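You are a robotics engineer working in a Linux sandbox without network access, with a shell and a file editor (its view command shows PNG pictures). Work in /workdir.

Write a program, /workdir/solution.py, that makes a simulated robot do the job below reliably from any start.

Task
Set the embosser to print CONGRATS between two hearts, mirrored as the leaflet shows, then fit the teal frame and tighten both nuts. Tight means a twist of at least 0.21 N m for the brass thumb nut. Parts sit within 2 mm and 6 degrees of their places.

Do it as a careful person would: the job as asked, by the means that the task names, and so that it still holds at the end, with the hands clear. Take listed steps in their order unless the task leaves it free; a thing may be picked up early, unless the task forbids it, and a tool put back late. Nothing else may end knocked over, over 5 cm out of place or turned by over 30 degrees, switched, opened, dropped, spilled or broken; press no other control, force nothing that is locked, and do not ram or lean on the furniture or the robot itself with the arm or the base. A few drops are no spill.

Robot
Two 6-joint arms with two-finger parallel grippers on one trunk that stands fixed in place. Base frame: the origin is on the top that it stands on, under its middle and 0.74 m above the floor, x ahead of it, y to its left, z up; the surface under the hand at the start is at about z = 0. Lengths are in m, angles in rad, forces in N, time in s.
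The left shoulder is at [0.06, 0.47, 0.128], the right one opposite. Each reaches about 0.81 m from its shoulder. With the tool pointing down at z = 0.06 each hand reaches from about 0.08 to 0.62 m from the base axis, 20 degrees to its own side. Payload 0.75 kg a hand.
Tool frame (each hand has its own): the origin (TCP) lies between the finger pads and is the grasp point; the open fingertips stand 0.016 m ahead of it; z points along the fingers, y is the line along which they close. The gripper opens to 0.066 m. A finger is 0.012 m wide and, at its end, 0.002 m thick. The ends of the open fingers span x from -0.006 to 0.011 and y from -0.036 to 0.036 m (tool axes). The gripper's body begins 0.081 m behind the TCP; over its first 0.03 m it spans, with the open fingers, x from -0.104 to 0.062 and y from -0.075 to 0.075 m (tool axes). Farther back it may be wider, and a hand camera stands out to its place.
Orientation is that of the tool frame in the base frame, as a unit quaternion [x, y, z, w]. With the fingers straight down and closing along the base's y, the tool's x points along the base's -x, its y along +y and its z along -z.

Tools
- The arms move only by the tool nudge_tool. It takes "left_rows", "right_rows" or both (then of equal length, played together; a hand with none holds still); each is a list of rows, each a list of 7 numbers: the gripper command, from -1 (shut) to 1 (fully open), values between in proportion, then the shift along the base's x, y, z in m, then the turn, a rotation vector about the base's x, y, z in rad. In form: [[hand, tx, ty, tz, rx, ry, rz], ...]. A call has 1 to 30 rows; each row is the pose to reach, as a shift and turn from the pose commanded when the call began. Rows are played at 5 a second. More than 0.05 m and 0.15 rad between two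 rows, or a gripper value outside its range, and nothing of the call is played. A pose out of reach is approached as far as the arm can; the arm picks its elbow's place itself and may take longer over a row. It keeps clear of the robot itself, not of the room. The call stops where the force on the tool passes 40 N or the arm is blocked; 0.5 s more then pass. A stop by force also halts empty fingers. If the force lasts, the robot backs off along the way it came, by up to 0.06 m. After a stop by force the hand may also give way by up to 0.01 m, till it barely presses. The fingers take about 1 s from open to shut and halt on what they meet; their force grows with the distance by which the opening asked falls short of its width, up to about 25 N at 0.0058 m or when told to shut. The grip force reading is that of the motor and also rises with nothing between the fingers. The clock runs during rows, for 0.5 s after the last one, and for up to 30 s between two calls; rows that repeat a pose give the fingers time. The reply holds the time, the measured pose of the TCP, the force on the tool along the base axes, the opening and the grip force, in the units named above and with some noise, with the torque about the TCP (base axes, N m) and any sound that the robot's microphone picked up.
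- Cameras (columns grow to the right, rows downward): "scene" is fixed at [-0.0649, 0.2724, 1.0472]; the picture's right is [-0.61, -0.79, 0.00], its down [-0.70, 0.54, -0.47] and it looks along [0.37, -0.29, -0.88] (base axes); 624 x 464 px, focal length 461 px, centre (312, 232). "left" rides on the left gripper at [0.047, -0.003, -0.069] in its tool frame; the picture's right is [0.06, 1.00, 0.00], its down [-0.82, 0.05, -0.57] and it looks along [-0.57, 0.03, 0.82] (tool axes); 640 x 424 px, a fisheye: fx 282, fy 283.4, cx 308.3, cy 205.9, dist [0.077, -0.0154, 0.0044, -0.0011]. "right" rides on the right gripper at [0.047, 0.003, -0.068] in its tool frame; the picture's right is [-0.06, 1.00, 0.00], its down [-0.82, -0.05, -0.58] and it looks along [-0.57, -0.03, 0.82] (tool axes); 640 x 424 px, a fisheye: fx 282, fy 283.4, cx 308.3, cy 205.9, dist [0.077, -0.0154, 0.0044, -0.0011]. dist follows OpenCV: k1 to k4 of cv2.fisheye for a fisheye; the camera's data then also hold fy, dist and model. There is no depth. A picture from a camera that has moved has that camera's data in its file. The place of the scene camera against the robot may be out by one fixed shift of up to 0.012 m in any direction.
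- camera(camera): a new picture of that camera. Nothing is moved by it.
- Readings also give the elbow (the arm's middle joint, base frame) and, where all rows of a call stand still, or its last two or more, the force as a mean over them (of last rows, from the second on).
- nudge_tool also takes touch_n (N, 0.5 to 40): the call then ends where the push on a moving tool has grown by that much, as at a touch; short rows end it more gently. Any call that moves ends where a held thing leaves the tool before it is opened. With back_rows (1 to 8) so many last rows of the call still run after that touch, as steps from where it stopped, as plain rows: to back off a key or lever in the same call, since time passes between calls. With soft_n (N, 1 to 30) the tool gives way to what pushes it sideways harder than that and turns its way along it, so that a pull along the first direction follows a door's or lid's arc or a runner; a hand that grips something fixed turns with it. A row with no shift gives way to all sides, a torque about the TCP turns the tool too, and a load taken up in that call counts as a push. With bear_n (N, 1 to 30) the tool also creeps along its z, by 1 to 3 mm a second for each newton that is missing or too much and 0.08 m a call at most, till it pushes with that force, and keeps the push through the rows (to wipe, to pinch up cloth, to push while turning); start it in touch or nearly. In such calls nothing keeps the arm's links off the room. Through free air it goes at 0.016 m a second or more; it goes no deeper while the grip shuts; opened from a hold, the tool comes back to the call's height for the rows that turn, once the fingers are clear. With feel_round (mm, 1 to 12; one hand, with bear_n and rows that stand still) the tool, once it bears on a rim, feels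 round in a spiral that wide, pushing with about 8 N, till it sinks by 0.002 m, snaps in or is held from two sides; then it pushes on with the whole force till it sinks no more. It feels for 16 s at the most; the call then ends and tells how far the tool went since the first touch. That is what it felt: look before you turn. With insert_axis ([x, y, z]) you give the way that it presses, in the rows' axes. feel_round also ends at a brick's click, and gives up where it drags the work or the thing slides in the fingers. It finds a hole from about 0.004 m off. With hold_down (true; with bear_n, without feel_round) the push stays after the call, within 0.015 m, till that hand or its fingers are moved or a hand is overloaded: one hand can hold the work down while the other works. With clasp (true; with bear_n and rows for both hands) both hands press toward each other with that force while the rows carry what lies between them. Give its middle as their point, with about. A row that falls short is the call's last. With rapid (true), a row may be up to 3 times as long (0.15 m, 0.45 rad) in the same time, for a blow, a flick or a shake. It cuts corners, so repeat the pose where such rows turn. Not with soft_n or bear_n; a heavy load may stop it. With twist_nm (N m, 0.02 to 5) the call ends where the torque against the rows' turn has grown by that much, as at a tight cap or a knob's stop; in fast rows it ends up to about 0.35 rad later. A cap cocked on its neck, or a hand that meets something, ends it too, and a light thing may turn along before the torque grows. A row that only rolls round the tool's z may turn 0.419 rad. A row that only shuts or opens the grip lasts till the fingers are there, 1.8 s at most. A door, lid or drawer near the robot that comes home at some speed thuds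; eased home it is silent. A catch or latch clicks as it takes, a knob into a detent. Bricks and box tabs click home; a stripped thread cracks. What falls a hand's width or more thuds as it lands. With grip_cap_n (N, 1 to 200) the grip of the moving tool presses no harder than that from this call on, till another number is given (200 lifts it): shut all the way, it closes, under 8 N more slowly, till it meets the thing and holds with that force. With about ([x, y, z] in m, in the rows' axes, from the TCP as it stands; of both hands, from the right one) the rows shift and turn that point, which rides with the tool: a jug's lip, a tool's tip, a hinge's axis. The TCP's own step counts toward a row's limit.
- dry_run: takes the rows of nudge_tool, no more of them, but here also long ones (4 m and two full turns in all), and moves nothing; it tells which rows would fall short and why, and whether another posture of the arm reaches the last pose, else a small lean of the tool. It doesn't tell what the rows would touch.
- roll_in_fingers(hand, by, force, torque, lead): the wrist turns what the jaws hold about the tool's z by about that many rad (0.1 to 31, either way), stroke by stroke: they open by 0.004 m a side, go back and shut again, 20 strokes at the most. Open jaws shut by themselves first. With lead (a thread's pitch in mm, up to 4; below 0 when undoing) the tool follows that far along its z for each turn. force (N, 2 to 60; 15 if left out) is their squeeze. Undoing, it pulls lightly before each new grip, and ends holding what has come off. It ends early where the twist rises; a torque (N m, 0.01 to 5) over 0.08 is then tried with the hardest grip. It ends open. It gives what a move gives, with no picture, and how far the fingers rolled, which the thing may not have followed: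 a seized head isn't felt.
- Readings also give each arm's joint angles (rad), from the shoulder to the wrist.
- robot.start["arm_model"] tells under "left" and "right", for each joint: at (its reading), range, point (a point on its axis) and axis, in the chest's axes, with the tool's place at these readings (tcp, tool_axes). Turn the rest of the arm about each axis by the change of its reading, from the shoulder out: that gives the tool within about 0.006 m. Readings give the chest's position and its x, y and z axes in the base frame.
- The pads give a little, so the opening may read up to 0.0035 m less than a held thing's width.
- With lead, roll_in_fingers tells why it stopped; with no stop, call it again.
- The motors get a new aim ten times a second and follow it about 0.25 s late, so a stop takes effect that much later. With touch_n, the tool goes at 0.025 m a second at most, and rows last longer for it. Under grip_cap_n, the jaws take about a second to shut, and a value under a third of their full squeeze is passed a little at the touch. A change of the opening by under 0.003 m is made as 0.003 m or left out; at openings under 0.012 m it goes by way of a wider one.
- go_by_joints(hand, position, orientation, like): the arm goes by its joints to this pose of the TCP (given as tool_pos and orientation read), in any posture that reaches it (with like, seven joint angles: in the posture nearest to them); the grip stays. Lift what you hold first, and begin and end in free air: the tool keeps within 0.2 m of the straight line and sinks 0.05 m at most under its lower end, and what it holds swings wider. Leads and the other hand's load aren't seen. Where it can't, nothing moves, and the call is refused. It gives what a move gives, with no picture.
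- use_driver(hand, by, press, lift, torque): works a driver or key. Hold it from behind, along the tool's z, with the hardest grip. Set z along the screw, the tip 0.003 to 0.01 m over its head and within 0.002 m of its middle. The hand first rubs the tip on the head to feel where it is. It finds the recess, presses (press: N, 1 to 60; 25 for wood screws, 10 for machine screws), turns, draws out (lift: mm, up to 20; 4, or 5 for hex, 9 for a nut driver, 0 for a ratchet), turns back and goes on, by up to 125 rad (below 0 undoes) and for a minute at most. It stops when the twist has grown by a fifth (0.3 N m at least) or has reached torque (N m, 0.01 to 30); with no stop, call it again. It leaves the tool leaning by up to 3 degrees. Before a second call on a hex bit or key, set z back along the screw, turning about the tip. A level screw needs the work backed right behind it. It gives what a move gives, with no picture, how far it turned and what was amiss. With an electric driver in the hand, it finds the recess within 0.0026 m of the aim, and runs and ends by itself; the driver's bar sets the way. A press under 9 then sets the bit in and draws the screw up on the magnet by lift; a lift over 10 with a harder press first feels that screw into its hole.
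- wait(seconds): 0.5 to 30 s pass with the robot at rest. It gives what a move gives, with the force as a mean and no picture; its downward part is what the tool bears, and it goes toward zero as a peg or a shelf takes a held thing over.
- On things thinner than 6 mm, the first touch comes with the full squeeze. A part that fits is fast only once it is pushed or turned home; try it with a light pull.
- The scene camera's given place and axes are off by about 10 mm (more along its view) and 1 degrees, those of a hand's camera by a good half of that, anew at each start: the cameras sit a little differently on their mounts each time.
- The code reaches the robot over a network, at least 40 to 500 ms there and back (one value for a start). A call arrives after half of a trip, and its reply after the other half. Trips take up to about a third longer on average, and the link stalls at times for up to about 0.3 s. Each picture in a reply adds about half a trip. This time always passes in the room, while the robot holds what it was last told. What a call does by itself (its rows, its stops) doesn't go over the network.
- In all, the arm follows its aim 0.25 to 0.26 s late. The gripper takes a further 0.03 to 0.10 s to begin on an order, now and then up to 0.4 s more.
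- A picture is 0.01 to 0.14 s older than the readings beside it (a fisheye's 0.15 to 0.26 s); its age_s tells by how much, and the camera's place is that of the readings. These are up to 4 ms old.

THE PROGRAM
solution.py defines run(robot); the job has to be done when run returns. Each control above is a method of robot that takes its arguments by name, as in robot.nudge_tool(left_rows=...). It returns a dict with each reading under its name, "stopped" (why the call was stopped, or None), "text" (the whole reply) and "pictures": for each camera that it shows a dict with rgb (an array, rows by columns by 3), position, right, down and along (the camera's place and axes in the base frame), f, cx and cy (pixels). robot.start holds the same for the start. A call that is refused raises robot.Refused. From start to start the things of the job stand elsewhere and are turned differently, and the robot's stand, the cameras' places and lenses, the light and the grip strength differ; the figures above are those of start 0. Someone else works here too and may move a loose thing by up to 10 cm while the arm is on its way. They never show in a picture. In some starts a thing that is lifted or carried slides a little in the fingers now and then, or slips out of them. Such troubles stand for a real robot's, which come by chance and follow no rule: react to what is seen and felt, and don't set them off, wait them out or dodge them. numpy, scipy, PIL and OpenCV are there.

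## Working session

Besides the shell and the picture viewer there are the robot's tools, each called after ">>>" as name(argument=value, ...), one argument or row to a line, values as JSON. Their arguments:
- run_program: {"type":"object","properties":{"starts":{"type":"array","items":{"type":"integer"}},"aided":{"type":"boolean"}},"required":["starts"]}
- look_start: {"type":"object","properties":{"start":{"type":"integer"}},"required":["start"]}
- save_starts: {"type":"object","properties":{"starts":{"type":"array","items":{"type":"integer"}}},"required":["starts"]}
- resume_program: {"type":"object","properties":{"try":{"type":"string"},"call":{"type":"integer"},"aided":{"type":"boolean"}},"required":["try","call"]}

Start 0 reads:
clock: 0.0
left_tool_pos: [0.3966, 0.4694, 0.2927]
left_orientation: [0.004, 1.0, 0.001, -0.01]
left_wrist_force: [0.9, -0.1, 0.5]
left_torque: [-0.02, 0.05, 0.0]
left_opening: 0.0661
left_gripper_force: 0.0
left_joint angles: [0.002, -0.042, 0.0, 1.403, -0.002, 1.799, -0.005]
left_elbow: [0.1071, 0.47, 0.4298]
right_tool_pos: [0.3516, -0.4025, 0.2999]
right_orientation: [-0.001, 1.0, -0.003, -0.009]
right_wrist_force: [1.2, 0.1, -0.3]
right_torque: [0.03, -0.04, 0.02]
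right_opening: 0.0661
right_gripper_force: 0.0
right_joint angles: [0.229, -0.162, 0.0, 1.513, 0.0, 1.81, 0.225]
right_elbow: [0.0698, -0.468, 0.4339]
chest position: [0.0001, 0.0, 0.1282]
chest axes: [[1.0, 0.0, 0.0], [0.0, 1.0, 0.0], [0.0, 0.0, 1.0]]
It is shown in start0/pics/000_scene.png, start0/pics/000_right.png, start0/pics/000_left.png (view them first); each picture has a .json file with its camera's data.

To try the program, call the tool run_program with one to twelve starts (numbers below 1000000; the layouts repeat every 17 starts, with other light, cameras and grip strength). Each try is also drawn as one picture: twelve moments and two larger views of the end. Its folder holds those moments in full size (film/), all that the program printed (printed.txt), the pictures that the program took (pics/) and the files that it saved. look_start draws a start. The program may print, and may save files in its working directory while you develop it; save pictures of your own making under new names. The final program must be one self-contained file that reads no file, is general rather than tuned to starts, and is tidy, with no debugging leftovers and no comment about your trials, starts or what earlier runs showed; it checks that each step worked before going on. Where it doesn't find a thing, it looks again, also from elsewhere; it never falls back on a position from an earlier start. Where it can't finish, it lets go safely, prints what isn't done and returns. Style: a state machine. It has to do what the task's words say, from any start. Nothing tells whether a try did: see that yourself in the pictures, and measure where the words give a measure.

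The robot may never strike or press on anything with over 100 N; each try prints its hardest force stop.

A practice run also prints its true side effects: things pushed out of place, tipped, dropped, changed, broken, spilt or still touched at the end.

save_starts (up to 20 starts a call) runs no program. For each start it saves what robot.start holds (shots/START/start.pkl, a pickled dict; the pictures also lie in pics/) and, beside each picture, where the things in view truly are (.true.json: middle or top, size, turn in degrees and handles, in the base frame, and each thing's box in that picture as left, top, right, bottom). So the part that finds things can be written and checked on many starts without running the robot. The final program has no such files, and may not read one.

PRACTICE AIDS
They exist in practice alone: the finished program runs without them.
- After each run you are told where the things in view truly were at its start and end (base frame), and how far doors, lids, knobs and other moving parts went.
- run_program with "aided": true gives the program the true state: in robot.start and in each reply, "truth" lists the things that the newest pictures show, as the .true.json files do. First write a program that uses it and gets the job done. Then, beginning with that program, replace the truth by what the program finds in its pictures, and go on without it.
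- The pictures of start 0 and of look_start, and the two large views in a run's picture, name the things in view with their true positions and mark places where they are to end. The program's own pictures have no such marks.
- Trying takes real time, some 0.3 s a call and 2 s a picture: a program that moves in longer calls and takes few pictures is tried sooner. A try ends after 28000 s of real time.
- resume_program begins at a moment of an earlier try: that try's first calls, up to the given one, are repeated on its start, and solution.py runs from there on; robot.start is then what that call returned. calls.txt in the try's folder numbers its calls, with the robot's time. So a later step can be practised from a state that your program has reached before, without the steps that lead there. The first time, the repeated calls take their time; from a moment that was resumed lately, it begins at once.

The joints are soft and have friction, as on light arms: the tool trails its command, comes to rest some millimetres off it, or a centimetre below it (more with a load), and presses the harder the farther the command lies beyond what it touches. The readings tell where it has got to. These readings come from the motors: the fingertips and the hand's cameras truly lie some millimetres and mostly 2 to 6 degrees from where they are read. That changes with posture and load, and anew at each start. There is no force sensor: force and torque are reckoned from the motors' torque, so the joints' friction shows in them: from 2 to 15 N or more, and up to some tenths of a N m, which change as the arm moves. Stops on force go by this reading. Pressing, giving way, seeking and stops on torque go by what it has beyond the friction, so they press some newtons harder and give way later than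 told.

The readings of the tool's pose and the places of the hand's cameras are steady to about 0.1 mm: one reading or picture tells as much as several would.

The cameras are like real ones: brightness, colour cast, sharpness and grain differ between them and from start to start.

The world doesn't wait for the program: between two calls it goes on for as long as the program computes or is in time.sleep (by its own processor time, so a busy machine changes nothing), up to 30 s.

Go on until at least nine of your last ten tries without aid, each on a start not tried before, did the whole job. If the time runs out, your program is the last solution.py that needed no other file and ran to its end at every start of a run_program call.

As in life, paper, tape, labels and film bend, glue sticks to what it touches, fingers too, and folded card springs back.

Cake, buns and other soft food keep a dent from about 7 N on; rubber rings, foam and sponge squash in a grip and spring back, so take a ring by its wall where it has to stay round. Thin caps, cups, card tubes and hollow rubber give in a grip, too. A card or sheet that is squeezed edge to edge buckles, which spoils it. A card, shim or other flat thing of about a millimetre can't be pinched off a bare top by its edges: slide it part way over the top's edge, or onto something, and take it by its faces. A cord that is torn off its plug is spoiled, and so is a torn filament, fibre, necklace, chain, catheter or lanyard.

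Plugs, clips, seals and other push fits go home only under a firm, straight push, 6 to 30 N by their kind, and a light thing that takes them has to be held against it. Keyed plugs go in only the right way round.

```bash
cd /workdir; ls -laR . | head -50; cat start0/pics/*.json; nproc; free -g; python3 -c "import cv2, scipy, numpy; print(cv2.__version__, scipy.__version__, numpy.__version__)"
```

```text
.:
total 16
drwxr-xr-x  4 agent agent 4096 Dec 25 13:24 .
drwxr-xr-x 22 root  root  4096 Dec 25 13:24 ..
drwxr-xr-x  2 agent agent 4096 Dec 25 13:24 pics
drwxr-xr-x  3 agent agent 4096 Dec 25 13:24 start0

./pics:
total 8
drwxr-xr-x 2 agent agent 4096 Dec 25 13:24 .
drwxr-xr-x 4 agent agent 4096 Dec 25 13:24 ..

./start0:
total 12
drwxr-xr-x 3 agent agent 4096 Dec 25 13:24 .
drwxr-xr-x 4 agent agent 4096 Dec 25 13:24 ..
drwxr-xr-x 2 agent agent 4096 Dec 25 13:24 pics

./start0/pics:
total 1108
drwxr-xr-x 2 agent agent   4096 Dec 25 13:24 .
drwxr-xr-x 3 agent agent   4096 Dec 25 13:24 ..
-rw-r--r-- 1 agent agent    272 Jan  1  1970 000_left.json
-rw-r--r-- 1 agent agent 335228 Jan  1  1970 000_left.png
-rw-r--r-- 1 agent agent    276 Jan  1  1970 000_right.json
-rw-r--r-- 1 agent agent 322708 Jan  1  1970 000_right.png
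-rw-r--r-- 1 agent agent    199 Jan  1  1970 000_scene.json
-rw-r--r-- 1 agent agent 454394 Jan  1  1970 000_scene.png
{"position": [0.3513, 0.4667, 0.3622], "right": [-0.054, 0.9985, 0.0021], "down": [0.8286, 0.0436, 0.5582], "along": [0.5573, 0.0319, -0.8297], "f": 282.0, "cx": 308.3, "cy": 205.9, "fy": 283.4, "dist": [0.077, -0.0154, 0.0044, -0.0011], "model": "fisheye", "age_s": 0.16}{"position": [0.3046, -0.3989, 0.3689], "right": [0.0575, 0.9983, -0.0058], "down": [0.8273, -0.0443, 0.5601], "along": [0.5589, -0.037, -0.8284], "f": 282.0, "cx": 308.3, "cy": 205.9, "fy": 283.4, "dist": [0.077, -0.0154, 0.0044, -0.0011], "model": "fisheye", "age_s": 0.216}{"position": [-0.0649, 0.2724, 1.0472], "right": [-0.6119, -0.791, 0.0], "down": [-0.6987, 0.5405, -0.4687], "along": [0.3707, -0.2868, -0.8833], "f": 460.6, "cx": 312.0, "cy": 232.0, "age_s": 0.051}2
               total        used        free      shared  buff/cache   available
Mem:               3           0           3           0           0           3
Swap:              0           0           0
4.12.0 1.16.1 2.3.5
```

View /workdir/start0/pics/000_scene.png

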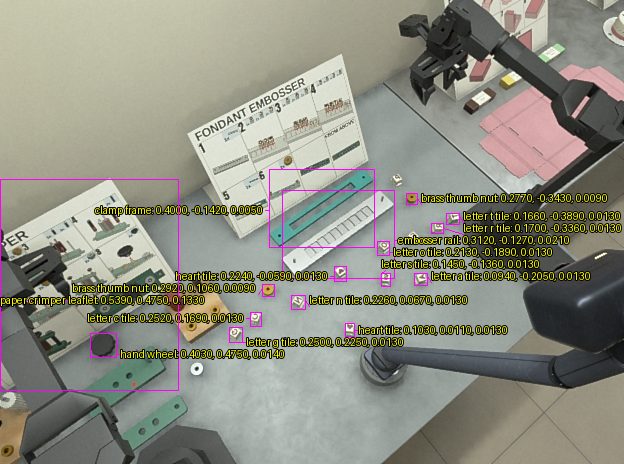

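View /workdir/start0/pics/000_right.png

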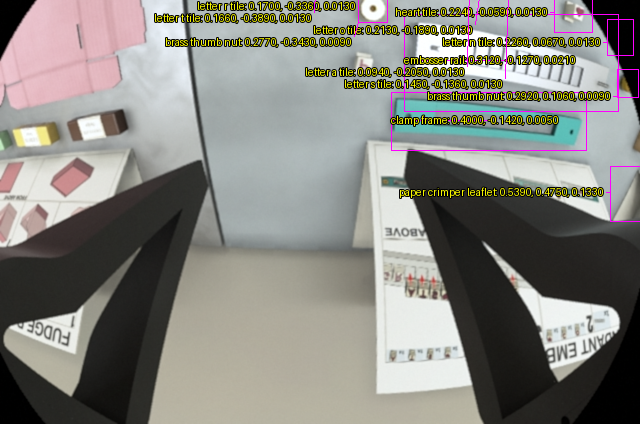

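View /workdir/start0/pics/000_left.png

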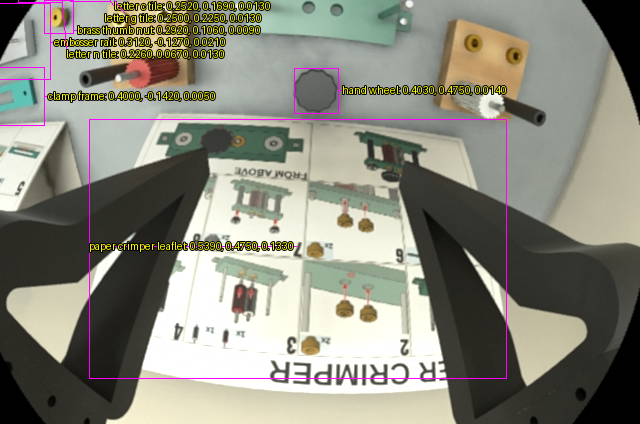

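>>> save_starts(
  starts=[0,1,2,3,4,5,6,7,8,9,10,11,12,13,14,15,16],
)

```text
shots/0: start.pkl, pics/000_scene.true.json, pics/000_right.true.json, pics/000_left.true.json
shots/1: start.pkl, pics/000_scene.true.json, pics/000_right.true.json, pics/000_left.true.json
shots/2: start.pkl, pics/000_scene.true.json, pics/000_right.true.json, pics/000_left.true.json
shots/3: start.pkl, pics/000_scene.true.json, pics/000_right.true.json, pics/000_left.true.json
shots/4: start.pkl, pics/000_scene.true.json, pics/000_right.true.json, pics/000_left.true.json
shots/5: start.pkl, pics/000_scene.true.json, pics/000_right.true.json, pics/000_left.true.json
shots/6: start.pkl, pics/000_scene.true.json, pics/000_right.true.json, pics/000_left.true.json
shots/7: start.pkl, pics/000_scene.true.json, pics/000_right.true.json, pics/000_left.true.json
shots/8: start.pkl, pics/000_scene.true.json, pics/000_right.true.json, pics/000_left.true.json
shots/9: start.pkl, pics/000_scene.true.json, pics/000_right.true.json, pics/000_left.true.json
shots/10: start.pkl, pics/000_scene.true.json, pics/000_right.true.json, pics/000_left.true.json
shots/11: start.pkl, pics/000_scene.true.json, pics/000_right.true.json, pics/000_left.true.json
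shots/12: start.pkl, pics/000_scene.true.json, pics/000_right.true.json, pics/000_left.true.json
shots/13: start.pkl, pics/000_scene.true.json, pics/000_right.true.json, pics/000_left.true.json
shots/14: start.pkl, pics/000_scene.true.json, pics/000_right.true.json, pics/000_left.true.json
shots/15: start.pkl, pics/000_scene.true.json, pics/000_right.true.json, pics/000_left.true.json
shots/16: start.pkl, pics/000_scene.true.json, pics/000_right.true.json, pics/000_left.true.json
```

>>> look_start(
  start=1,
)

```text
clock: 0.0
left_tool_pos: [0.2878, -0.0064, 0.2144]
left_orientation: [0.004, 1.0, 0.004, -0.002]
left_wrist_force: [0.1, -2.0, -0.2]
left_torque: [0.04, 0.03, -0.01]
left_opening: 0.0659
left_gripper_force: 0.1
left_joint angles: [1.124, 0.771, 0.0, 0.414, 0.002, 1.967, 1.115]
left_elbow: [0.1691, 0.2429, 0.301]
right_tool_pos: [0.2839, -0.3076, 0.3027]
right_orientation: [-0.001, 1.0, -0.005, -0.007]
right_wrist_force: [0.2, -0.5, -1.1]
right_torque: [-0.02, -0.01, 0.0]
right_opening: 0.0659
right_gripper_force: 0.0
right_joint angles: [0.627, -0.234, 0.0, 1.573, 0.0, 1.82, 0.625]
right_elbow: [0.051, -0.477, 0.4341]
chest position: [-0.0002, 0.0, 0.128]
chest axes: [[1.0, 0.0, 0.0], [0.0, 1.0, 0.0], [0.0, 0.0, 1.0]]
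pictures: runs/002_start1/pics/000_scene.png, runs/002_start1/pics/000_right.png, runs/002_start1/pics/000_left.png
```

```bash
cd /workdir; ls shots/0 shots/0/pics; cat shots/0/pics/000_scene.true.json | python3 -m json.tool | head -400; python3 -c "
import pickle
d=pickle.load(open('shots/0/start.pkl','rb'))
for k,v in d.items():
    if k=='pictures':
        for c,p in v.items(): print(c,{a:(b.shape if a=='rgb' else b) for a,b in p.items()})
    else: print(k,v)
"
```

```text
shots/0:
pics
start.pkl

shots/0/pics:
000_left.json
000_left.png
000_left.true.json
000_right.json
000_right.png
000_right.true.json
000_scene.json
000_scene.png
000_scene.true.json
{
    "time_s": 0.0,
    "things": [
        {
            "name": "embosser rail",
            "centre": [
                0.312,
                -0.127,
                0.021
            ],
            "size": [
                0.324,
                0.056,
                0.042
            ],
            "yaw": -89.0,
            "tilt": 0,
            "foot_top_z": [
                0.0,
                0.042
            ],
            "box": [
                282,
                190,
                394,
                278
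            ]
        },
        {
            "name": "heart tile",
            "centre": [
                0.224,
                -0.059,
                0.013
            ],
            "size": [
                0.018,
                0.027,
                0.026
            ],
            "yaw": 88.0,
            "tilt": 0,
            "foot_top_z": [
                0.0,
                0.026
            ],
            "box": [
                334,
                266,
                346,
                281
            ]
        },
        {
            "name": "letter c tile",
            "centre": [
                0.252,
                0.169,
                0.013
            ],
            "size": [
                0.018,
                0.027,
                0.026
            ],
            "yaw": -141.0,
            "tilt": 0,
            "foot_top_z": [
                0.0,
                0.026
            ],
            "box": [
                250,
                312,
                261,
                326
            ]
        },
        {
            "name": "letter o tile",
            "centre": [
                0.213,
                -0.189,
                0.013
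            ],
            "size": [
                0.018,
                0.027,
                0.026
            ],
            "yaw": -85.0,
            "tilt": 0,
            "foot_top_z": [
                0.0,
                0.026
            ],
            "box": [
                377,
                241,
                389,
                255
            ]
        },
        {
            "name": "letter n tile",
            "centre": [
                0.226,
                0.067,
                0.013
            ],
            "size": [
                0.018,
                0.027,
                0.026
            ],
            "yaw": 113.0,
            "tilt": 0,
            "foot_top_z": [
                0.0,
                0.026
            ],
            "box": [
                291,
                295,
                305,
                309
            ]
        },
        {
            "name": "letter g tile",
            "centre": [
                0.25,
                0.225,
                0.013
            ],
            "size": [
                0.018,
                0.027,
                0.026
            ],
            "yaw": -159.0,
            "tilt": 0,
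            "foot_top_z": [
                0.0,
                0.026
            ],
            "box": [
                229,
                327,
                242,
                342
            ]
        },
        {
            "name": "letter r tile",
            "centre": [
                0.17,
                -0.336,
                0.013
            ],
            "size": [
                0.018,
                0.027,
                0.026
            ],
            "yaw": -38.0,
            "tilt": 0,
            "foot_top_z": [
                0.0,
                0.026
            ],
            "box": [
                431,
                223,
                443,
                233
            ]
        },
        {
            "name": "letter a tile",
            "centre": [
                0.094,
                -0.205,
                0.013
            ],
            "size": [
                0.018,
                0.027,
                0.026
            ],
            "yaw": -20.0,
            "tilt": 0,
            "foot_top_z": [
                0.0,
                0.026
            ],
            "box": [
                414,
                273,
                427,
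                285
            ]
        },
        {
            "name": "letter t tile",
            "centre": [
                0.166,
                -0.389,
                0.013
            ],
            "size": [
                0.018,
                0.027,
                0.026
            ],
            "yaw": -26.0,
            "tilt": 0,
            "foot_top_z": [
                0.0,
                0.026
            ],
            "box": [
                446,
                213,
                459,
                224
            ]
        },
        {
            "name": "letter s tile",
            "centre": [
                0.145,
                -0.136,
                0.013
            ],
            "size": [
                0.018,
                0.027,
                0.026
            ],
            "yaw": -135.0,
            "tilt": 0,
            "foot_top_z": [
                0.0,
                0.026
            ],
            "box": [
                381,
                273,
                390,
                286
            ]
        },
        {
            "name": "heart tile",
            "centre": [
                0.103,
                0.011,
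                0.013
            ],
            "size": [
                0.018,
                0.027,
                0.026
            ],
            "yaw": -133.0,
            "tilt": 0,
            "foot_top_z": [
                0.0,
                0.026
            ],
            "box": [
                345,
                323,
                354,
                336
            ]
        },
        {
            "name": "clamp frame",
            "centre": [
                0.4,
                -0.142,
                0.005
            ],
            "size": [
                0.32,
                0.044,
                0.01
            ],
            "yaw": -88.0,
            "tilt": 0,
            "foot_top_z": [
                0.0,
                0.01
            ],
            "box": [
                269,
                169,
                374,
                247
            ]
        },
        {
            "name": "brass thumb nut",
            "centre": [
                0.292,
                0.106,
                0.009
            ],
            "size": [
                0.028,
                0.028,
                0.018
            ],
            "yaw": -1.0,
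            "tilt": 0,
            "foot_top_z": [
                0.0,
                0.018
            ],
            "box": [
                262,
                284,
                274,
                296
            ]
        },
        {
            "name": "brass thumb nut",
            "centre": [
                0.277,
                -0.343,
                0.009
            ],
            "size": [
                0.028,
                0.028,
                0.018
            ],
            "yaw": -9.0,
            "tilt": 0,
            "foot_top_z": [
                0.0,
                0.018
            ],
            "box": [
                406,
                193,
                417,
                204
            ]
        },
        {
            "name": "paper crimper leaflet",
            "centre": [
                0.539,
                0.475,
                0.133
            ],
            "size": [
                0.42,
                0.193,
                0.265
            ],
            "yaw": -90.0,
            "tilt": 0,
            "foot_top_z": [
                0.0,
                0.265
            ],
            "box": [
                0,
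                179,
                178,
                390
            ]
        },
        {
            "name": "hand wheel",
            "centre": [
                0.403,
                0.475,
                0.014
            ],
            "size": [
                0.052,
                0.052,
                0.027
            ],
            "yaw": 90.0,
            "tilt": 0,
            "foot_top_z": [
                0.0,
                0.027
            ],
            "box": [
                90,
                333,
                116,
stopped None
text clock: 0.0
left_tool_pos: [0.3966, 0.4694, 0.2927]
left_orientation: [0.004, 1.0, 0.001, -0.01]
left_wrist_force: [0.9, -0.1, 0.5]
left_torque: [-0.02, 0.05, 0.0]
left_opening: 0.0661
left_gripper_force: 0.0
left_joint angles: [0.002, -0.042, 0.0, 1.403, -0.002, 1.799, -0.005]
left_elbow: [0.1071, 0.47, 0.4298]
right_tool_pos: [0.3516, -0.4025, 0.2999]
right_orientation: [-0.001, 1.0, -0.003, -0.009]
right_wrist_force: [1.2, 0.1, -0.3]
right_torque: [0.03, -0.04, 0.02]
right_opening: 0.0661
right_gripper_force: 0.0
right_joint angles: [0.229, -0.162, 0.0, 1.513, 0.0, 1.81, 0.225]
right_elbow: [0.0698, -0.468, 0.4339]
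chest position: [0.0001, 0.0, 0.1282]
chest axes: [[1.0, 0.0, 0.0], [0.0, 1.0, 0.0], [0.0, 0.0, 1.0]]
clock 0.0
left_tool_pos [0.3966, 0.4694, 0.2927]
left_orientation [0.004, 1.0, 0.001, -0.01]
left_wrist_force [0.9, -0.1, 0.5]
left_torque [-0.02, 0.05, 0.0]
left_opening 0.0661
left_gripper_force 0.0
left_joint angles [0.002, -0.042, 0.0, 1.403, -0.002, 1.799, -0.005]
left_elbow [0.1071, 0.47, 0.4298]
right_tool_pos [0.3516, -0.4025, 0.2999]
right_orientation [-0.001, 1.0, -0.003, -0.009]
right_wrist_force [1.2, 0.1, -0.3]
right_torque [0.03, -0.04, 0.02]
right_opening 0.0661
right_gripper_force 0.0
right_joint angles [0.229, -0.162, 0.0, 1.513, 0.0, 1.81, 0.225]
right_elbow [0.0698, -0.468, 0.4339]
chest position [0.0001, 0.0, 0.1282]
chest axes [[1.0, 0.0, 0.0], [0.0, 1.0, 0.0], [0.0, 0.0, 1.0]]
scene {'position': array([-0.0649,  0.2724,  1.0472]), 'right': array([-0.6119, -0.791 ,  0.    ]), 'down': array([-0.6987,  0.5405, -0.4687]), 'along': array([ 0.3707, -0.2868, -0.8833]), 'f': 460.6, 'cx': 312.0, 'cy': 232.0, 'age_s': 0.051, 'rgb': (464, 624, 3)}
right {'position': array([ 0.3046, -0.3989,  0.3689]), 'right': array([ 0.0575,  0.9983, -0.0058]), 'down': array([ 0.8273, -0.0443,  0.5601]), 'along': array([ 0.5589, -0.037 , -0.8284]), 'f': 282.0, 'cx': 308.3, 'cy': 205.9, 'fy': 283.4, 'dist': array([ 0.077 , -0.0154,  0.0044, -0.0011]), 'model': 'fisheye', 'age_s': 0.216, 'rgb': (424, 640, 3)}
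left {'position': array([0.3513, 0.4667, 0.3622]), 'right': array([-0.054 ,  0.9985,  0.0021]), 'down': array([0.8286, 0.0436, 0.5582]), 'along': array([ 0.5573,  0.0319, -0.8297]), 'f': 282.0, 'cx': 308.3, 'cy': 205.9, 'fy': 283.4, 'dist': array([ 0.077 , -0.0154,  0.0044, -0.0011]), 'model': 'fisheye', 'age_s': 0.16, 'rgb': (424, 640, 3)}
arm_model {'left': {'at': [0.00262, -0.04154, 0.0, 1.40342, -0.0014, 1.79978, -0.00541], 'range': [[-3.05433, 3.05433], [-1.81514, 1.22173], [0.0, 0.0], [0.03491, 3.10669], [-3.05433, 3.05433], [-1.8326, 2.19911], [-3.05433, 3.05433]], 'point': [[0.06, 0.47, -0.048], [0.06, 0.47, 0.0], [0.06, 0.47, 0.0], [0.1071, 0.4699, 0.3022], [0.3027, 0.4694, 0.3437], [0.4005, 0.4691, 0.3644], [0.3984, 0.4693, 0.2597]], 'axis': [[0.0, 0.0, -1.0], [0.0025, 1.0, 0.0], [0.0, 0.0, 0.0], [0.0025, 1.0, 0.0], [-0.9783, 0.0025, -0.2073], [0.0023, 1.0, 0.0013], [0.0201, -0.0014, 0.9998]], 'slides': [False, False, False, False, False, False, False], 'tcp': [0.3966, 0.4694, 0.1647], 'tool_axes': [[-0.9998, 0.0068, 0.0193], [0.0068, 1.0, 0.0012], [-0.0193, 0.0014, -0.9998]]}, 'right': {'at': [0.22794, -0.16266, 0.0, 1.5125, -0.00017, 1.81043, 0.2255], 'range': [[-3.05433, 3.05433], [-1.81514, 1.22173], [0.0, 0.0], [0.03491, 3.10669], [-3.05433, 3.05433], [-1.8326, 2.19911], [-3.05433, 3.05433]], 'point': [[0.06, -0.47, -0.048], [0.06, -0.47, 0.0], [0.06, -0.47, 0.0], [0.0699, -0.4677, 0.3057], [0.26, -0.4236, 0.3496], [0.3551, -0.4016, 0.3715], [0.3532, -0.402, 0.2667]], 'axis': [[0.0, 0.0, 1.0], [-0.226, 0.9741, 0.0], [0.0, 0.0, 0.0], [-0.226, 0.9741, 0.0], [0.9504, 0.2205, 0.2192], [-0.2259, 0.9741, -0.0002], [-0.0181, -0.0044, -0.9998]], 'slides': [False, False, False, False, False, False, False], 'tcp': [0.3515, -0.4024, 0.1718], 'tool_axes': [[-0.9999, -0.0015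, 0.0173], [-0.0016, 1.0, -0.0044], [-0.0173, -0.0044, -0.9998]]}}
```

View /workdir/shots/0/pics/000_scene.png

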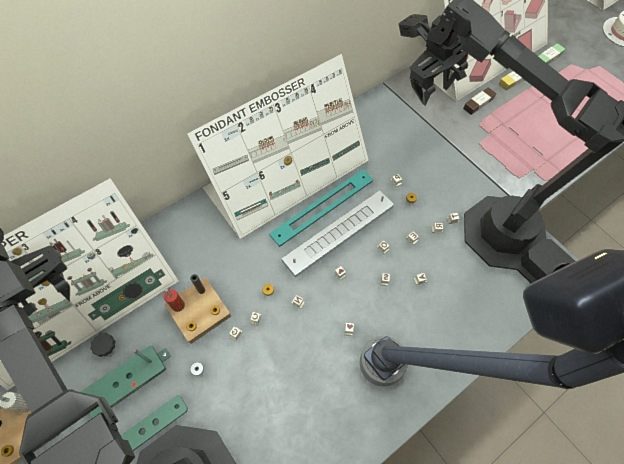

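View /workdir/runs/002_start1/pics/000_scene.png

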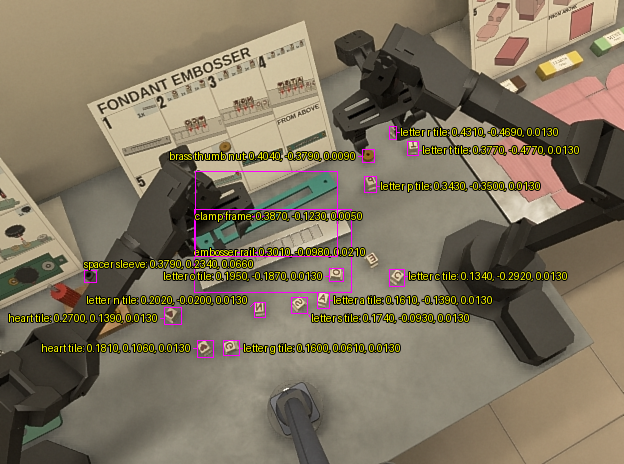

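```bash
cd /workdir; mkdir -p dev; cat > dev/overview.py <<'E'
import json,glob,cv2,numpy as np,pickle
for s in range(17):
    d=pickle.load(open(f'shots/{s}/start.pkl','rb'))
    print('--',s,d['left_tool_pos'],d['right_tool_pos'],d['pictures']['scene']['position'],d['pictures']['scene']['f'],d['pictures']['scene']['rgb'].shape, d['pictures']['left']['f'], d['pictures']['left']['rgb'].shape, d['arm_model']['left']['point'][0])
    T={}
    for c in ['scene','left','right']:
        for t in json.load(open(f'shots/{s}/pics/000_{c}.true.json'))['things']:
            T[(t['name'],tuple(t['centre']))]=t
    print('; '.join(f"{t['name']} {t['centre'][:2]} {t['yaw']}" for t in T.values()))
ims=[cv2.imread(f'shots/{s}/pics/000_scene.png') for s in range(17)]
print([i.shape for i in ims])
for k in range(3):
    sub=ims[k*6:k*6+6]
    sub=[cv2.resize(i,(624,464)) for i in sub]
    while len(sub)<6: sub.append(np.zeros_like(sub[0]))
    cv2.imwrite(f'dev/ov{k}.png',np.vstack([np.hstack(sub[:3]),np.hstack(sub[3:])]))
E
python3 dev/overview.py; python3 -c "
import json
d=json.load(open('shots/0/pics/000_scene.true.json'));print(d.keys()); print(d['things'][-1])"
```

```text
-- 0 [0.3966, 0.4694, 0.2927] [0.3516, -0.4025, 0.2999] [-0.0649  0.2724  1.0472] 460.6 (464, 624, 3) 282.0 (424, 640, 3) [0.06, 0.47, -0.048]
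embosser rail [0.312, -0.127] -89.0; heart tile [0.224, -0.059] 88.0; letter c tile [0.252, 0.169] -141.0; letter o tile [0.213, -0.189] -85.0; letter n tile [0.226, 0.067] 113.0; letter g tile [0.25, 0.225] -159.0; letter r tile [0.17, -0.336] -38.0; letter a tile [0.094, -0.205] -20.0; letter t tile [0.166, -0.389] -26.0; letter s tile [0.145, -0.136] -135.0; heart tile [0.103, 0.011] -133.0; clamp frame [0.4, -0.142] -88.0; brass thumb nut [0.292, 0.106] -1.0; brass thumb nut [0.277, -0.343] -9.0; paper crimper leaflet [0.539, 0.475] -90.0; hand wheel [0.403, 0.475] 90.0
-- 1 [0.2878, -0.0064, 0.2144] [0.2839, -0.3076, 0.3027] [-0.0673 -0.0233  0.9927] 506.5 (464, 624, 3) 282.0 (424, 640, 3) [0.06, 0.47, -0.048]
embosser rail [0.301, -0.098] -95.0; heart tile [0.181, 0.106] 96.0; letter c tile [0.134, -0.292] 25.0; letter o tile [0.195, -0.187] -36.0; letter n tile [0.202, -0.02] -112.0; letter g tile [0.16, 0.061] -6.0; letter r tile [0.431, -0.469] 11.0; letter a tile [0.161, -0.139] -134.0; letter t tile [0.377, -0.477] 66.0; letter s tile [0.174, -0.093] -167.0; heart tile [0.27, 0.139] 31.0; clamp frame [0.387, -0.123] -88.0; brass thumb nut [0.398, 0.092] 82.0; brass thumb nut [0.404, -0.379] -153.0; spacer sleeve [0.379, 0.234] -90.0; letter p tile [0.343, -0.35] -97.0
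-- 2 [0.3509, 0.0259, 0.2106] [0.2687, -0.231, 0.3239] [ 0.1225 -0.6951  0.7651] 632.9 (464, 624, 3) 282.0 (424, 640, 3) [0.06, 0.47, -0.048]
embosser rail [0.401, -0.161] -99.0; heart tile [0.242, 0.044] 11.0; letter c tile [0.24, -0.204] 9.0; letter o tile [0.504, -0.404] -119.0; letter n tile [0.56, 0.083] -43.0; letter g tile [0.217, -0.058] 122.0; letter r tile [0.414, -0.444] -101.0; letter a tile [0.306, -0.225] -9.0; letter t tile [0.38, -0.38] -116.0; letter s tile [0.463, 0.088] 12.0; heart tile [0.331, -0.462] 115.0; clamp frame [0.493, -0.195] -90.0; brass thumb nut [0.505, 0.053] -86.0; brass thumb nut [0.516, -0.474] 28.0; spacer sleeve [0.479, 0.184] -90.0; brass bush [0.417, 0.184] -90.0
-- 3 [0.3486, 0.0463, 0.2107] [0.3634, -0.4054, 0.2958] [ 0.1061 -0.1594  1.0442] 637.4 (464, 624, 3) 282.0 (424, 640, 3) [0.06, 0.47, -0.048]
embosser rail [0.401, -0.125] -90.0; heart tile [0.32, -0.114] 168.0; letter c tile [0.381, -0.322] -175.0; letter o tile [0.306, -0.169] 26.0; letter n tile [0.377, 0.1] 95.0; letter g tile [0.345, 0.147] -51.0; letter r tile [0.298, -0.39] -135.0; letter a tile [0.196, -0.346] 24.0; letter t tile [0.555, -0.428] -40.0; letter s tile [0.195, 0.007] -178.0; heart tile [0.213, -0.269] -89.0; clamp frame [0.5, -0.161] -93.0; brass thumb nut [0.5, 0.039] 137.0; brass thumb nut [0.613, -0.379] 78.0; brass bush [0.417, 0.234] -90.0; spacer sleeve [0.479, 0.234] -90.0
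-- 4 [0.3946, 0.4721, 0.2021] [0.3133, -0.4434, 0.3399] [-0.0438 -0.0412  1.1428] 459.5 (464, 624, 3) 282.0 (424, 640, 3) [0.06, 0.47, -0.048]
embosser rail [0.306, -0.111] -90.0; heart tile [0.17, -0.013] -70.0; letter c tile [0.346, -0.506] -105.0; letter o tile [0.116, -0.335] 176.0; letter n tile [0.225, -0.216] -37.0; letter g tile [0.425, 0.165] 170.0; letter r tile [0.13, -0.266] -7.0; letter a tile [0.215, -0.166] 62.0; letter t tile [0.231, -0.328] 167.0; letter s tile [0.169, -0.069] -146.0; heart tile [0.306, 0.117] -130.0; clamp frame [0.393, -0.145] -90.0; brass thumb nut [0.376, 0.089] 16.0; brass thumb nut [0.285, -0.368] 85.0; paper crimper leaflet [0.539, 0.475] -90.0; hand wheel [0.403, 0.475] 90.0
-- 5 [0.3958, 0.4714, 0.2708] [0.3307, -0.3497, 0.2782] [-0.3234 -0.0214  1.4087] 606.5 (464, 624, 3) 282.0 (424, 640, 3) [0.06, 0.47, -0.048]
embosser rail [0.344, -0.213] 92.0; heart tile [0.138, -0.164] -142.0; letter c tile [0.303, -0.426] 82.0; letter o tile [0.25, -0.557] -41.0; letter n tile [0.253, -0.168] -50.0; letter g tile [0.226, 0.041] -110.0; letter r tile [0.198, -0.265] -140.0; letter a tile [0.277, -0.089] 146.0; letter t tile [0.32, -0.502] -87.0; letter s tile [0.153, -0.106] 108.0; heart tile [0.34, -0.002] 93.0; clamp frame [0.455, -0.178] -91.0; brass thumb nut [0.491, 0.113] -20.0; brass thumb nut [0.467, -0.391] 103.0; idle roller [0.429, 0.604] -90.0; hand wheel [0.453, 0.425] 90.0
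-- 6 [0.3521, 0.0271, 0.2141] [0.3427, -0.361, 0.2916] [-0.0506 -0.0556  1.0029] 534.1 (464, 624, 3) 282.0 (424, 640, 3) [0.06, 0.47, -0.048]
embosser rail [0.411, -0.162] -91.0; heart tile [0.176, 0.048] 179.0; letter c tile [0.236, -0.315] -162.0; letter o tile [0.5, -0.471] 80.0; letter n tile [0.25, -0.123] 101.0; letter g tile [0.335, 0.041] 54.0; letter r tile [0.34, -0.142] -88.0; letter a tile [0.289, -0.221] -175.0; letter t tile [0.615, -0.417] -29.0; letter s tile [0.157, -0.17] 103.0; heart tile [0.297, -0.098] -21.0; clamp frame [0.49, -0.124] -88.0; brass thumb nut [0.388, 0.123] 123.0; brass thumb nut [0.4, -0.49] 60.0; brass bush [0.417, 0.234] -90.0; spacer sleeve [0.479, 0.234] -90.0
-- 7 [0.3944, 0.4691, 0.2022] [0.2889, -0.3034, 0.3208] [-0.1936  0.0426  1.1209] 533.6 (464, 624, 3) 282.0 (424, 640, 3) [0.06, 0.47, -0.048]
embosser rail [0.355, -0.181] -84.0; heart tile [0.251, -0.18] -143.0; letter c tile [0.211, -0.428] -33.0; letter o tile [0.139, -0.213] -131.0; letter n tile [0.182, 0.054] 150.0; letter g tile [0.241, -0.006] -6.0; letter r tile [0.306, -0.438] 150.0; letter a tile [0.353, -0.456] -148.0; letter t tile [0.497, -0.486] -20.0; letter s tile [0.415, 0.099] -122.0; heart tile [0.145, -0.132] 14.0; clamp frame [0.443, -0.195] -90.0; brass thumb nut [0.44, 0.003] 176.0; brass thumb nut [0.408, -0.485] 143.0; hand wheel [0.453, 0.425] 90.0; idle roller [0.429, 0.604] -90.0
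-- 8 [0.3954, 0.4687, 0.2275] [0.3961, -0.4472, 0.2344] [-0.1801 -0.1485  1.0923] 463.2 (464, 624, 3) 282.0 (424, 640, 3) [0.06, 0.47, -0.048]
embosser rail [0.307, -0.14] -88.0; heart tile [0.085, -0.124] -25.0; letter c tile [0.204, -0.154] 103.0; letter o tile [0.07, -0.281] -179.0; letter n tile [0.128, -0.136] 175.0; letter g tile [0.164, 0.099] 20.0; letter r tile [0.238, -0.262] -174.0; letter a tile [0.211, -0.112] 109.0; letter t tile [0.23, -0.445] 157.0; letter s tile [0.252, 0.063] 31.0; heart tile [0.145, -0.081] 58.0; clamp frame [0.394, -0.143] -92.0; brass thumb nut [0.323, 0.095] 88.0; brass thumb nut [0.415, -0.404] 68.0; paper crimper leaflet [0.539, 0.475] -90.0; hand wheel [0.403, 0.475] 90.0
-- 9 [0.3944, 0.4695, 0.2024] [0.3413, -0.392, 0.3221] [-0.1168  0.1286  1.1176] 498.5 (464, 624, 3) 282.0 (424, 640, 3) [0.06, 0.47, -0.048]
embosser rail [0.319, -0.17] -88.0; heart tile [0.163, -0.049] 27.0; letter c tile [0.187, -0.185] 54.0; letter o tile [0.043, -0.204] 0.0; letter n tile [0.232, -0.133] 80.0; letter g tile [0.21, -0.08] 63.0; letter r tile [0.144, -0.366] -46.0; letter a tile [0.194, 0.059] 13.0; letter t tile [0.18, -0.246] -158.0; letter s tile [0.236, 0.035] -157.0; heart tile [0.21, -0.473] 116.0; clamp frame [0.4, -0.19] -91.0; brass thumb nut [0.307, 0.069] 85.0; brass thumb nut [0.414, -0.405] 115.0; paper crimper leaflet [0.539, 0.425] -90.0; hand wheel [0.403, 0.425] 90.0
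-- 10 [0.3942, 0.4687, 0.2017] [0.3434, -0.4226, 0.3126] [-0.012   0.0604  1.1684] 543.4 (464, 624, 3) 282.0 (424, 640, 3) [0.06, 0.47, -0.048]
embosser rail [0.358, -0.174] -87.0; heart tile [0.273, 0.137] 170.0; letter c tile [0.457, -0.507] -123.0; letter o tile [0.229, -0.245] 102.0; letter n tile [0.318, 0.025] -21.0; letter g tile [0.336, 0.115] -31.0; letter r tile [0.16, -0.139] 152.0; letter a tile [0.226, -0.149] 46.0; letter t tile [0.162, -0.331] 124.0; letter s tile [0.26, -0.095] 48.0; heart tile [0.251, -0.504] -5.0; clamp frame [0.449, -0.186] -90.0; brass thumb nut [0.403, 0.051] -123.0; brass thumb nut [0.356, -0.466] 92.0; idle roller [0.429, 0.604] -90.0; hand wheel [0.453, 0.425] 90.0
-- 11 [0.3397, 0.0938, 0.2128] [0.3902, -0.3286, 0.2512] [0.018  0.0881 0.987 ] 568.8 (464, 624, 3) 282.0 (424, 640, 3) [0.06, 0.47, -0.048]
embosser rail [0.365, -0.082] 94.0; heart tile [0.134, -0.093] -25.0; letter c tile [0.219, -0.224] -35.0; letter o tile [0.296, -0.106] 154.0; letter n tile [0.327, 0.129] 178.0; letter g tile [0.276, -0.209] -57.0; letter r tile [0.221, -0.344] -157.0; letter a tile [0.268, -0.409] -19.0; letter t tile [0.388, -0.355] 136.0; letter s tile [0.256, -0.019] -146.0; heart tile [0.196, -0.109] 37.0; clamp frame [0.477, -0.122] -96.0; brass thumb nut [0.585, 0.172] -168.0; brass thumb nut [0.503, -0.414] 92.0; brass bush [0.417, 0.234] -90.0; spacer sleeve [0.479, 0.234] -90.0
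-- 12 [0.2872, -0.0019, 0.2106] [0.3509, -0.3957, 0.2411] [-0.2789  0.3272  0.5137] 592.0 (464, 624, 3) 282.0 (424, 640, 3) [0.06, 0.47, -0.048]
embosser rail [0.364, -0.134] -88.0; heart tile [0.26, -0.012] 3.0; letter c tile [0.175, -0.258] 53.0; letter o tile [0.555, -0.422] 34.0; letter n tile [0.374, 0.08] 173.0; letter g tile [0.189, -0.122] 48.0; letter r tile [0.266, -0.43] 4.0; letter a tile [0.269, -0.334] -88.0; letter t tile [0.501, -0.475] -98.0; letter s tile [0.271, 0.053] -75.0; heart tile [0.134, -0.084] 167.0; clamp frame [0.443, -0.145] -90.0; brass thumb nut [0.441, 0.108] 105.0; brass thumb nut [0.336, -0.405] -100.0; letter p tile [0.393, -0.35] -97.0; letter e tile [0.238, -0.265] -86.0
-- 13 [0.2876, -0.0086, 0.2108] [0.3822, -0.4173, 0.2805] [-0.0334 -0.283   0.9959] 597.6 (464, 624, 3) 282.0 (424, 640, 3) [0.06, 0.47, -0.048]
embosser rail [0.322, -0.154] -92.0; heart tile [0.323, 0.053] -108.0; letter c tile [0.025, -0.094] 75.0; letter o tile [0.361, -0.503] 84.0; letter n tile [0.244, 0.07] -114.0; letter g tile [0.202, -0.225] 70.0; letter r tile [0.2, -0.447] -161.0; letter a tile [0.385, -0.439] -107.0; letter t tile [0.25, -0.216] 76.0; letter s tile [0.233, -0.073] 91.0; heart tile [0.161, -0.158] 40.0; clamp frame [0.393, -0.145] -90.0; brass thumb nut [0.464, 0.12] 7.0; brass thumb nut [0.411, -0.361] 76.0; letter p tile [0.343, -0.35] -97.0; spacer sleeve [0.379, 0.234] -90.0
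-- 14 [0.3494, 0.0448, 0.2111] [0.3328, -0.2955, 0.2666] [-0.0442 -0.1756  0.9831] 551.3 (464, 624, 3) 282.0 (424, 640, 3) [0.06, 0.47, -0.048]
embosser rail [0.295, -0.153] -90.0; heart tile [0.161, -0.185] -8.0; letter c tile [0.229, -0.344] 136.0; letter o tile [0.217, -0.181] 24.0; letter n tile [0.187, 0.06] 120.0; letter g tile [0.424, 0.093] 23.0; letter r tile [0.189, -0.131] -25.0; letter a tile [0.22, -0.036] -98.0; letter t tile [0.161, -0.36] 125.0; letter s tile [0.146, -0.012] 141.0; heart tile [0.388, 0.137] -110.0; clamp frame [0.398, -0.163] -88.0; brass thumb nut [0.287, 0.092] 128.0; brass thumb nut [0.395, -0.399] -142.0; spacer sleeve [0.379, 0.234] -90.0; brass bush [0.317, 0.234] -90.0
-- 15 [0.3963, 0.4718, 0.2786] [0.3024, -0.4266, 0.2862] [-0.0395  0.0603  1.1611] 523.8 (464, 624, 3) 282.0 (424, 640, 3) [0.06, 0.47, -0.048]
embosser rail [0.301, -0.255] -85.0; heart tile [0.257, 0.139] -81.0; letter c tile [0.256, 0.019] 59.0; letter o tile [0.191, -0.317] 135.0; letter n tile [0.106, -0.187] -40.0; letter g tile [0.082, -0.312] 160.0; letter r tile [0.189, -0.221] 7.0; letter a tile [0.316, -0.526] 85.0; letter t tile [0.253, -0.526] -31.0; letter s tile [0.159, -0.159] 10.0; heart tile [0.208, -0.074] 141.0; clamp frame [0.399, -0.279] -90.0; brass thumb nut [0.346, 0.04] 71.0; brass thumb nut [0.469, -0.502] -147.0; idle roller [0.379, 0.554] -90.0; paper crimper leaflet [0.539, 0.375] -90.0
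-- 16 [0.287, 0.0145, 0.2113] [0.3115, -0.2794, 0.3154] [-0.1597  0.5242  0.319 ] 637.4 (464, 624, 3) 282.0 (424, 640, 3) [0.06, 0.47, -0.048]
embosser rail [0.403, -0.158] -89.0; heart tile [0.232, -0.081] -135.0; letter c tile [0.33, -0.128] 48.0; letter o tile [0.367, -0.447] -110.0; letter n tile [0.533, 0.11] -153.0; letter g tile [0.453, 0.151] -66.0; letter r tile [0.569, -0.435] -160.0; letter a tile [0.295, -0.312] 111.0; letter t tile [0.229, -0.432] 170.0; letter s tile [0.337, 0.118] -165.0; heart tile [0.296, -0.184] 30.0; clamp frame [0.49, -0.159] -83.0; brass thumb nut [0.427, 0.036] 89.0; brass thumb nut [0.463, -0.422] -171.0; letter e tile [0.288, -0.265] -86.0; brass bush [0.417, 0.234] -90.0
[(464, 624, 3), (464, 624, 3), (464, 624, 3), (464, 624, 3), (464, 624, 3), (464, 624, 3), (464, 624, 3), (464, 624, 3), (464, 624, 3), (464, 624, 3), (464, 624, 3), (464, 624, 3), (464, 624, 3), (464, 624, 3), (464, 624, 3), (464, 624, 3), (464, 624, 3)]
dict_keys(['time_s', 'things'])
{'name': 'hand wheel', 'centre': [0.403, 0.475, 0.014], 'size': [0.052, 0.052, 0.027], 'yaw': 90.0, 'tilt': 0, 'foot_top_z': [0.0, 0.027], 'box': [90, 333, 116, 357]}
```

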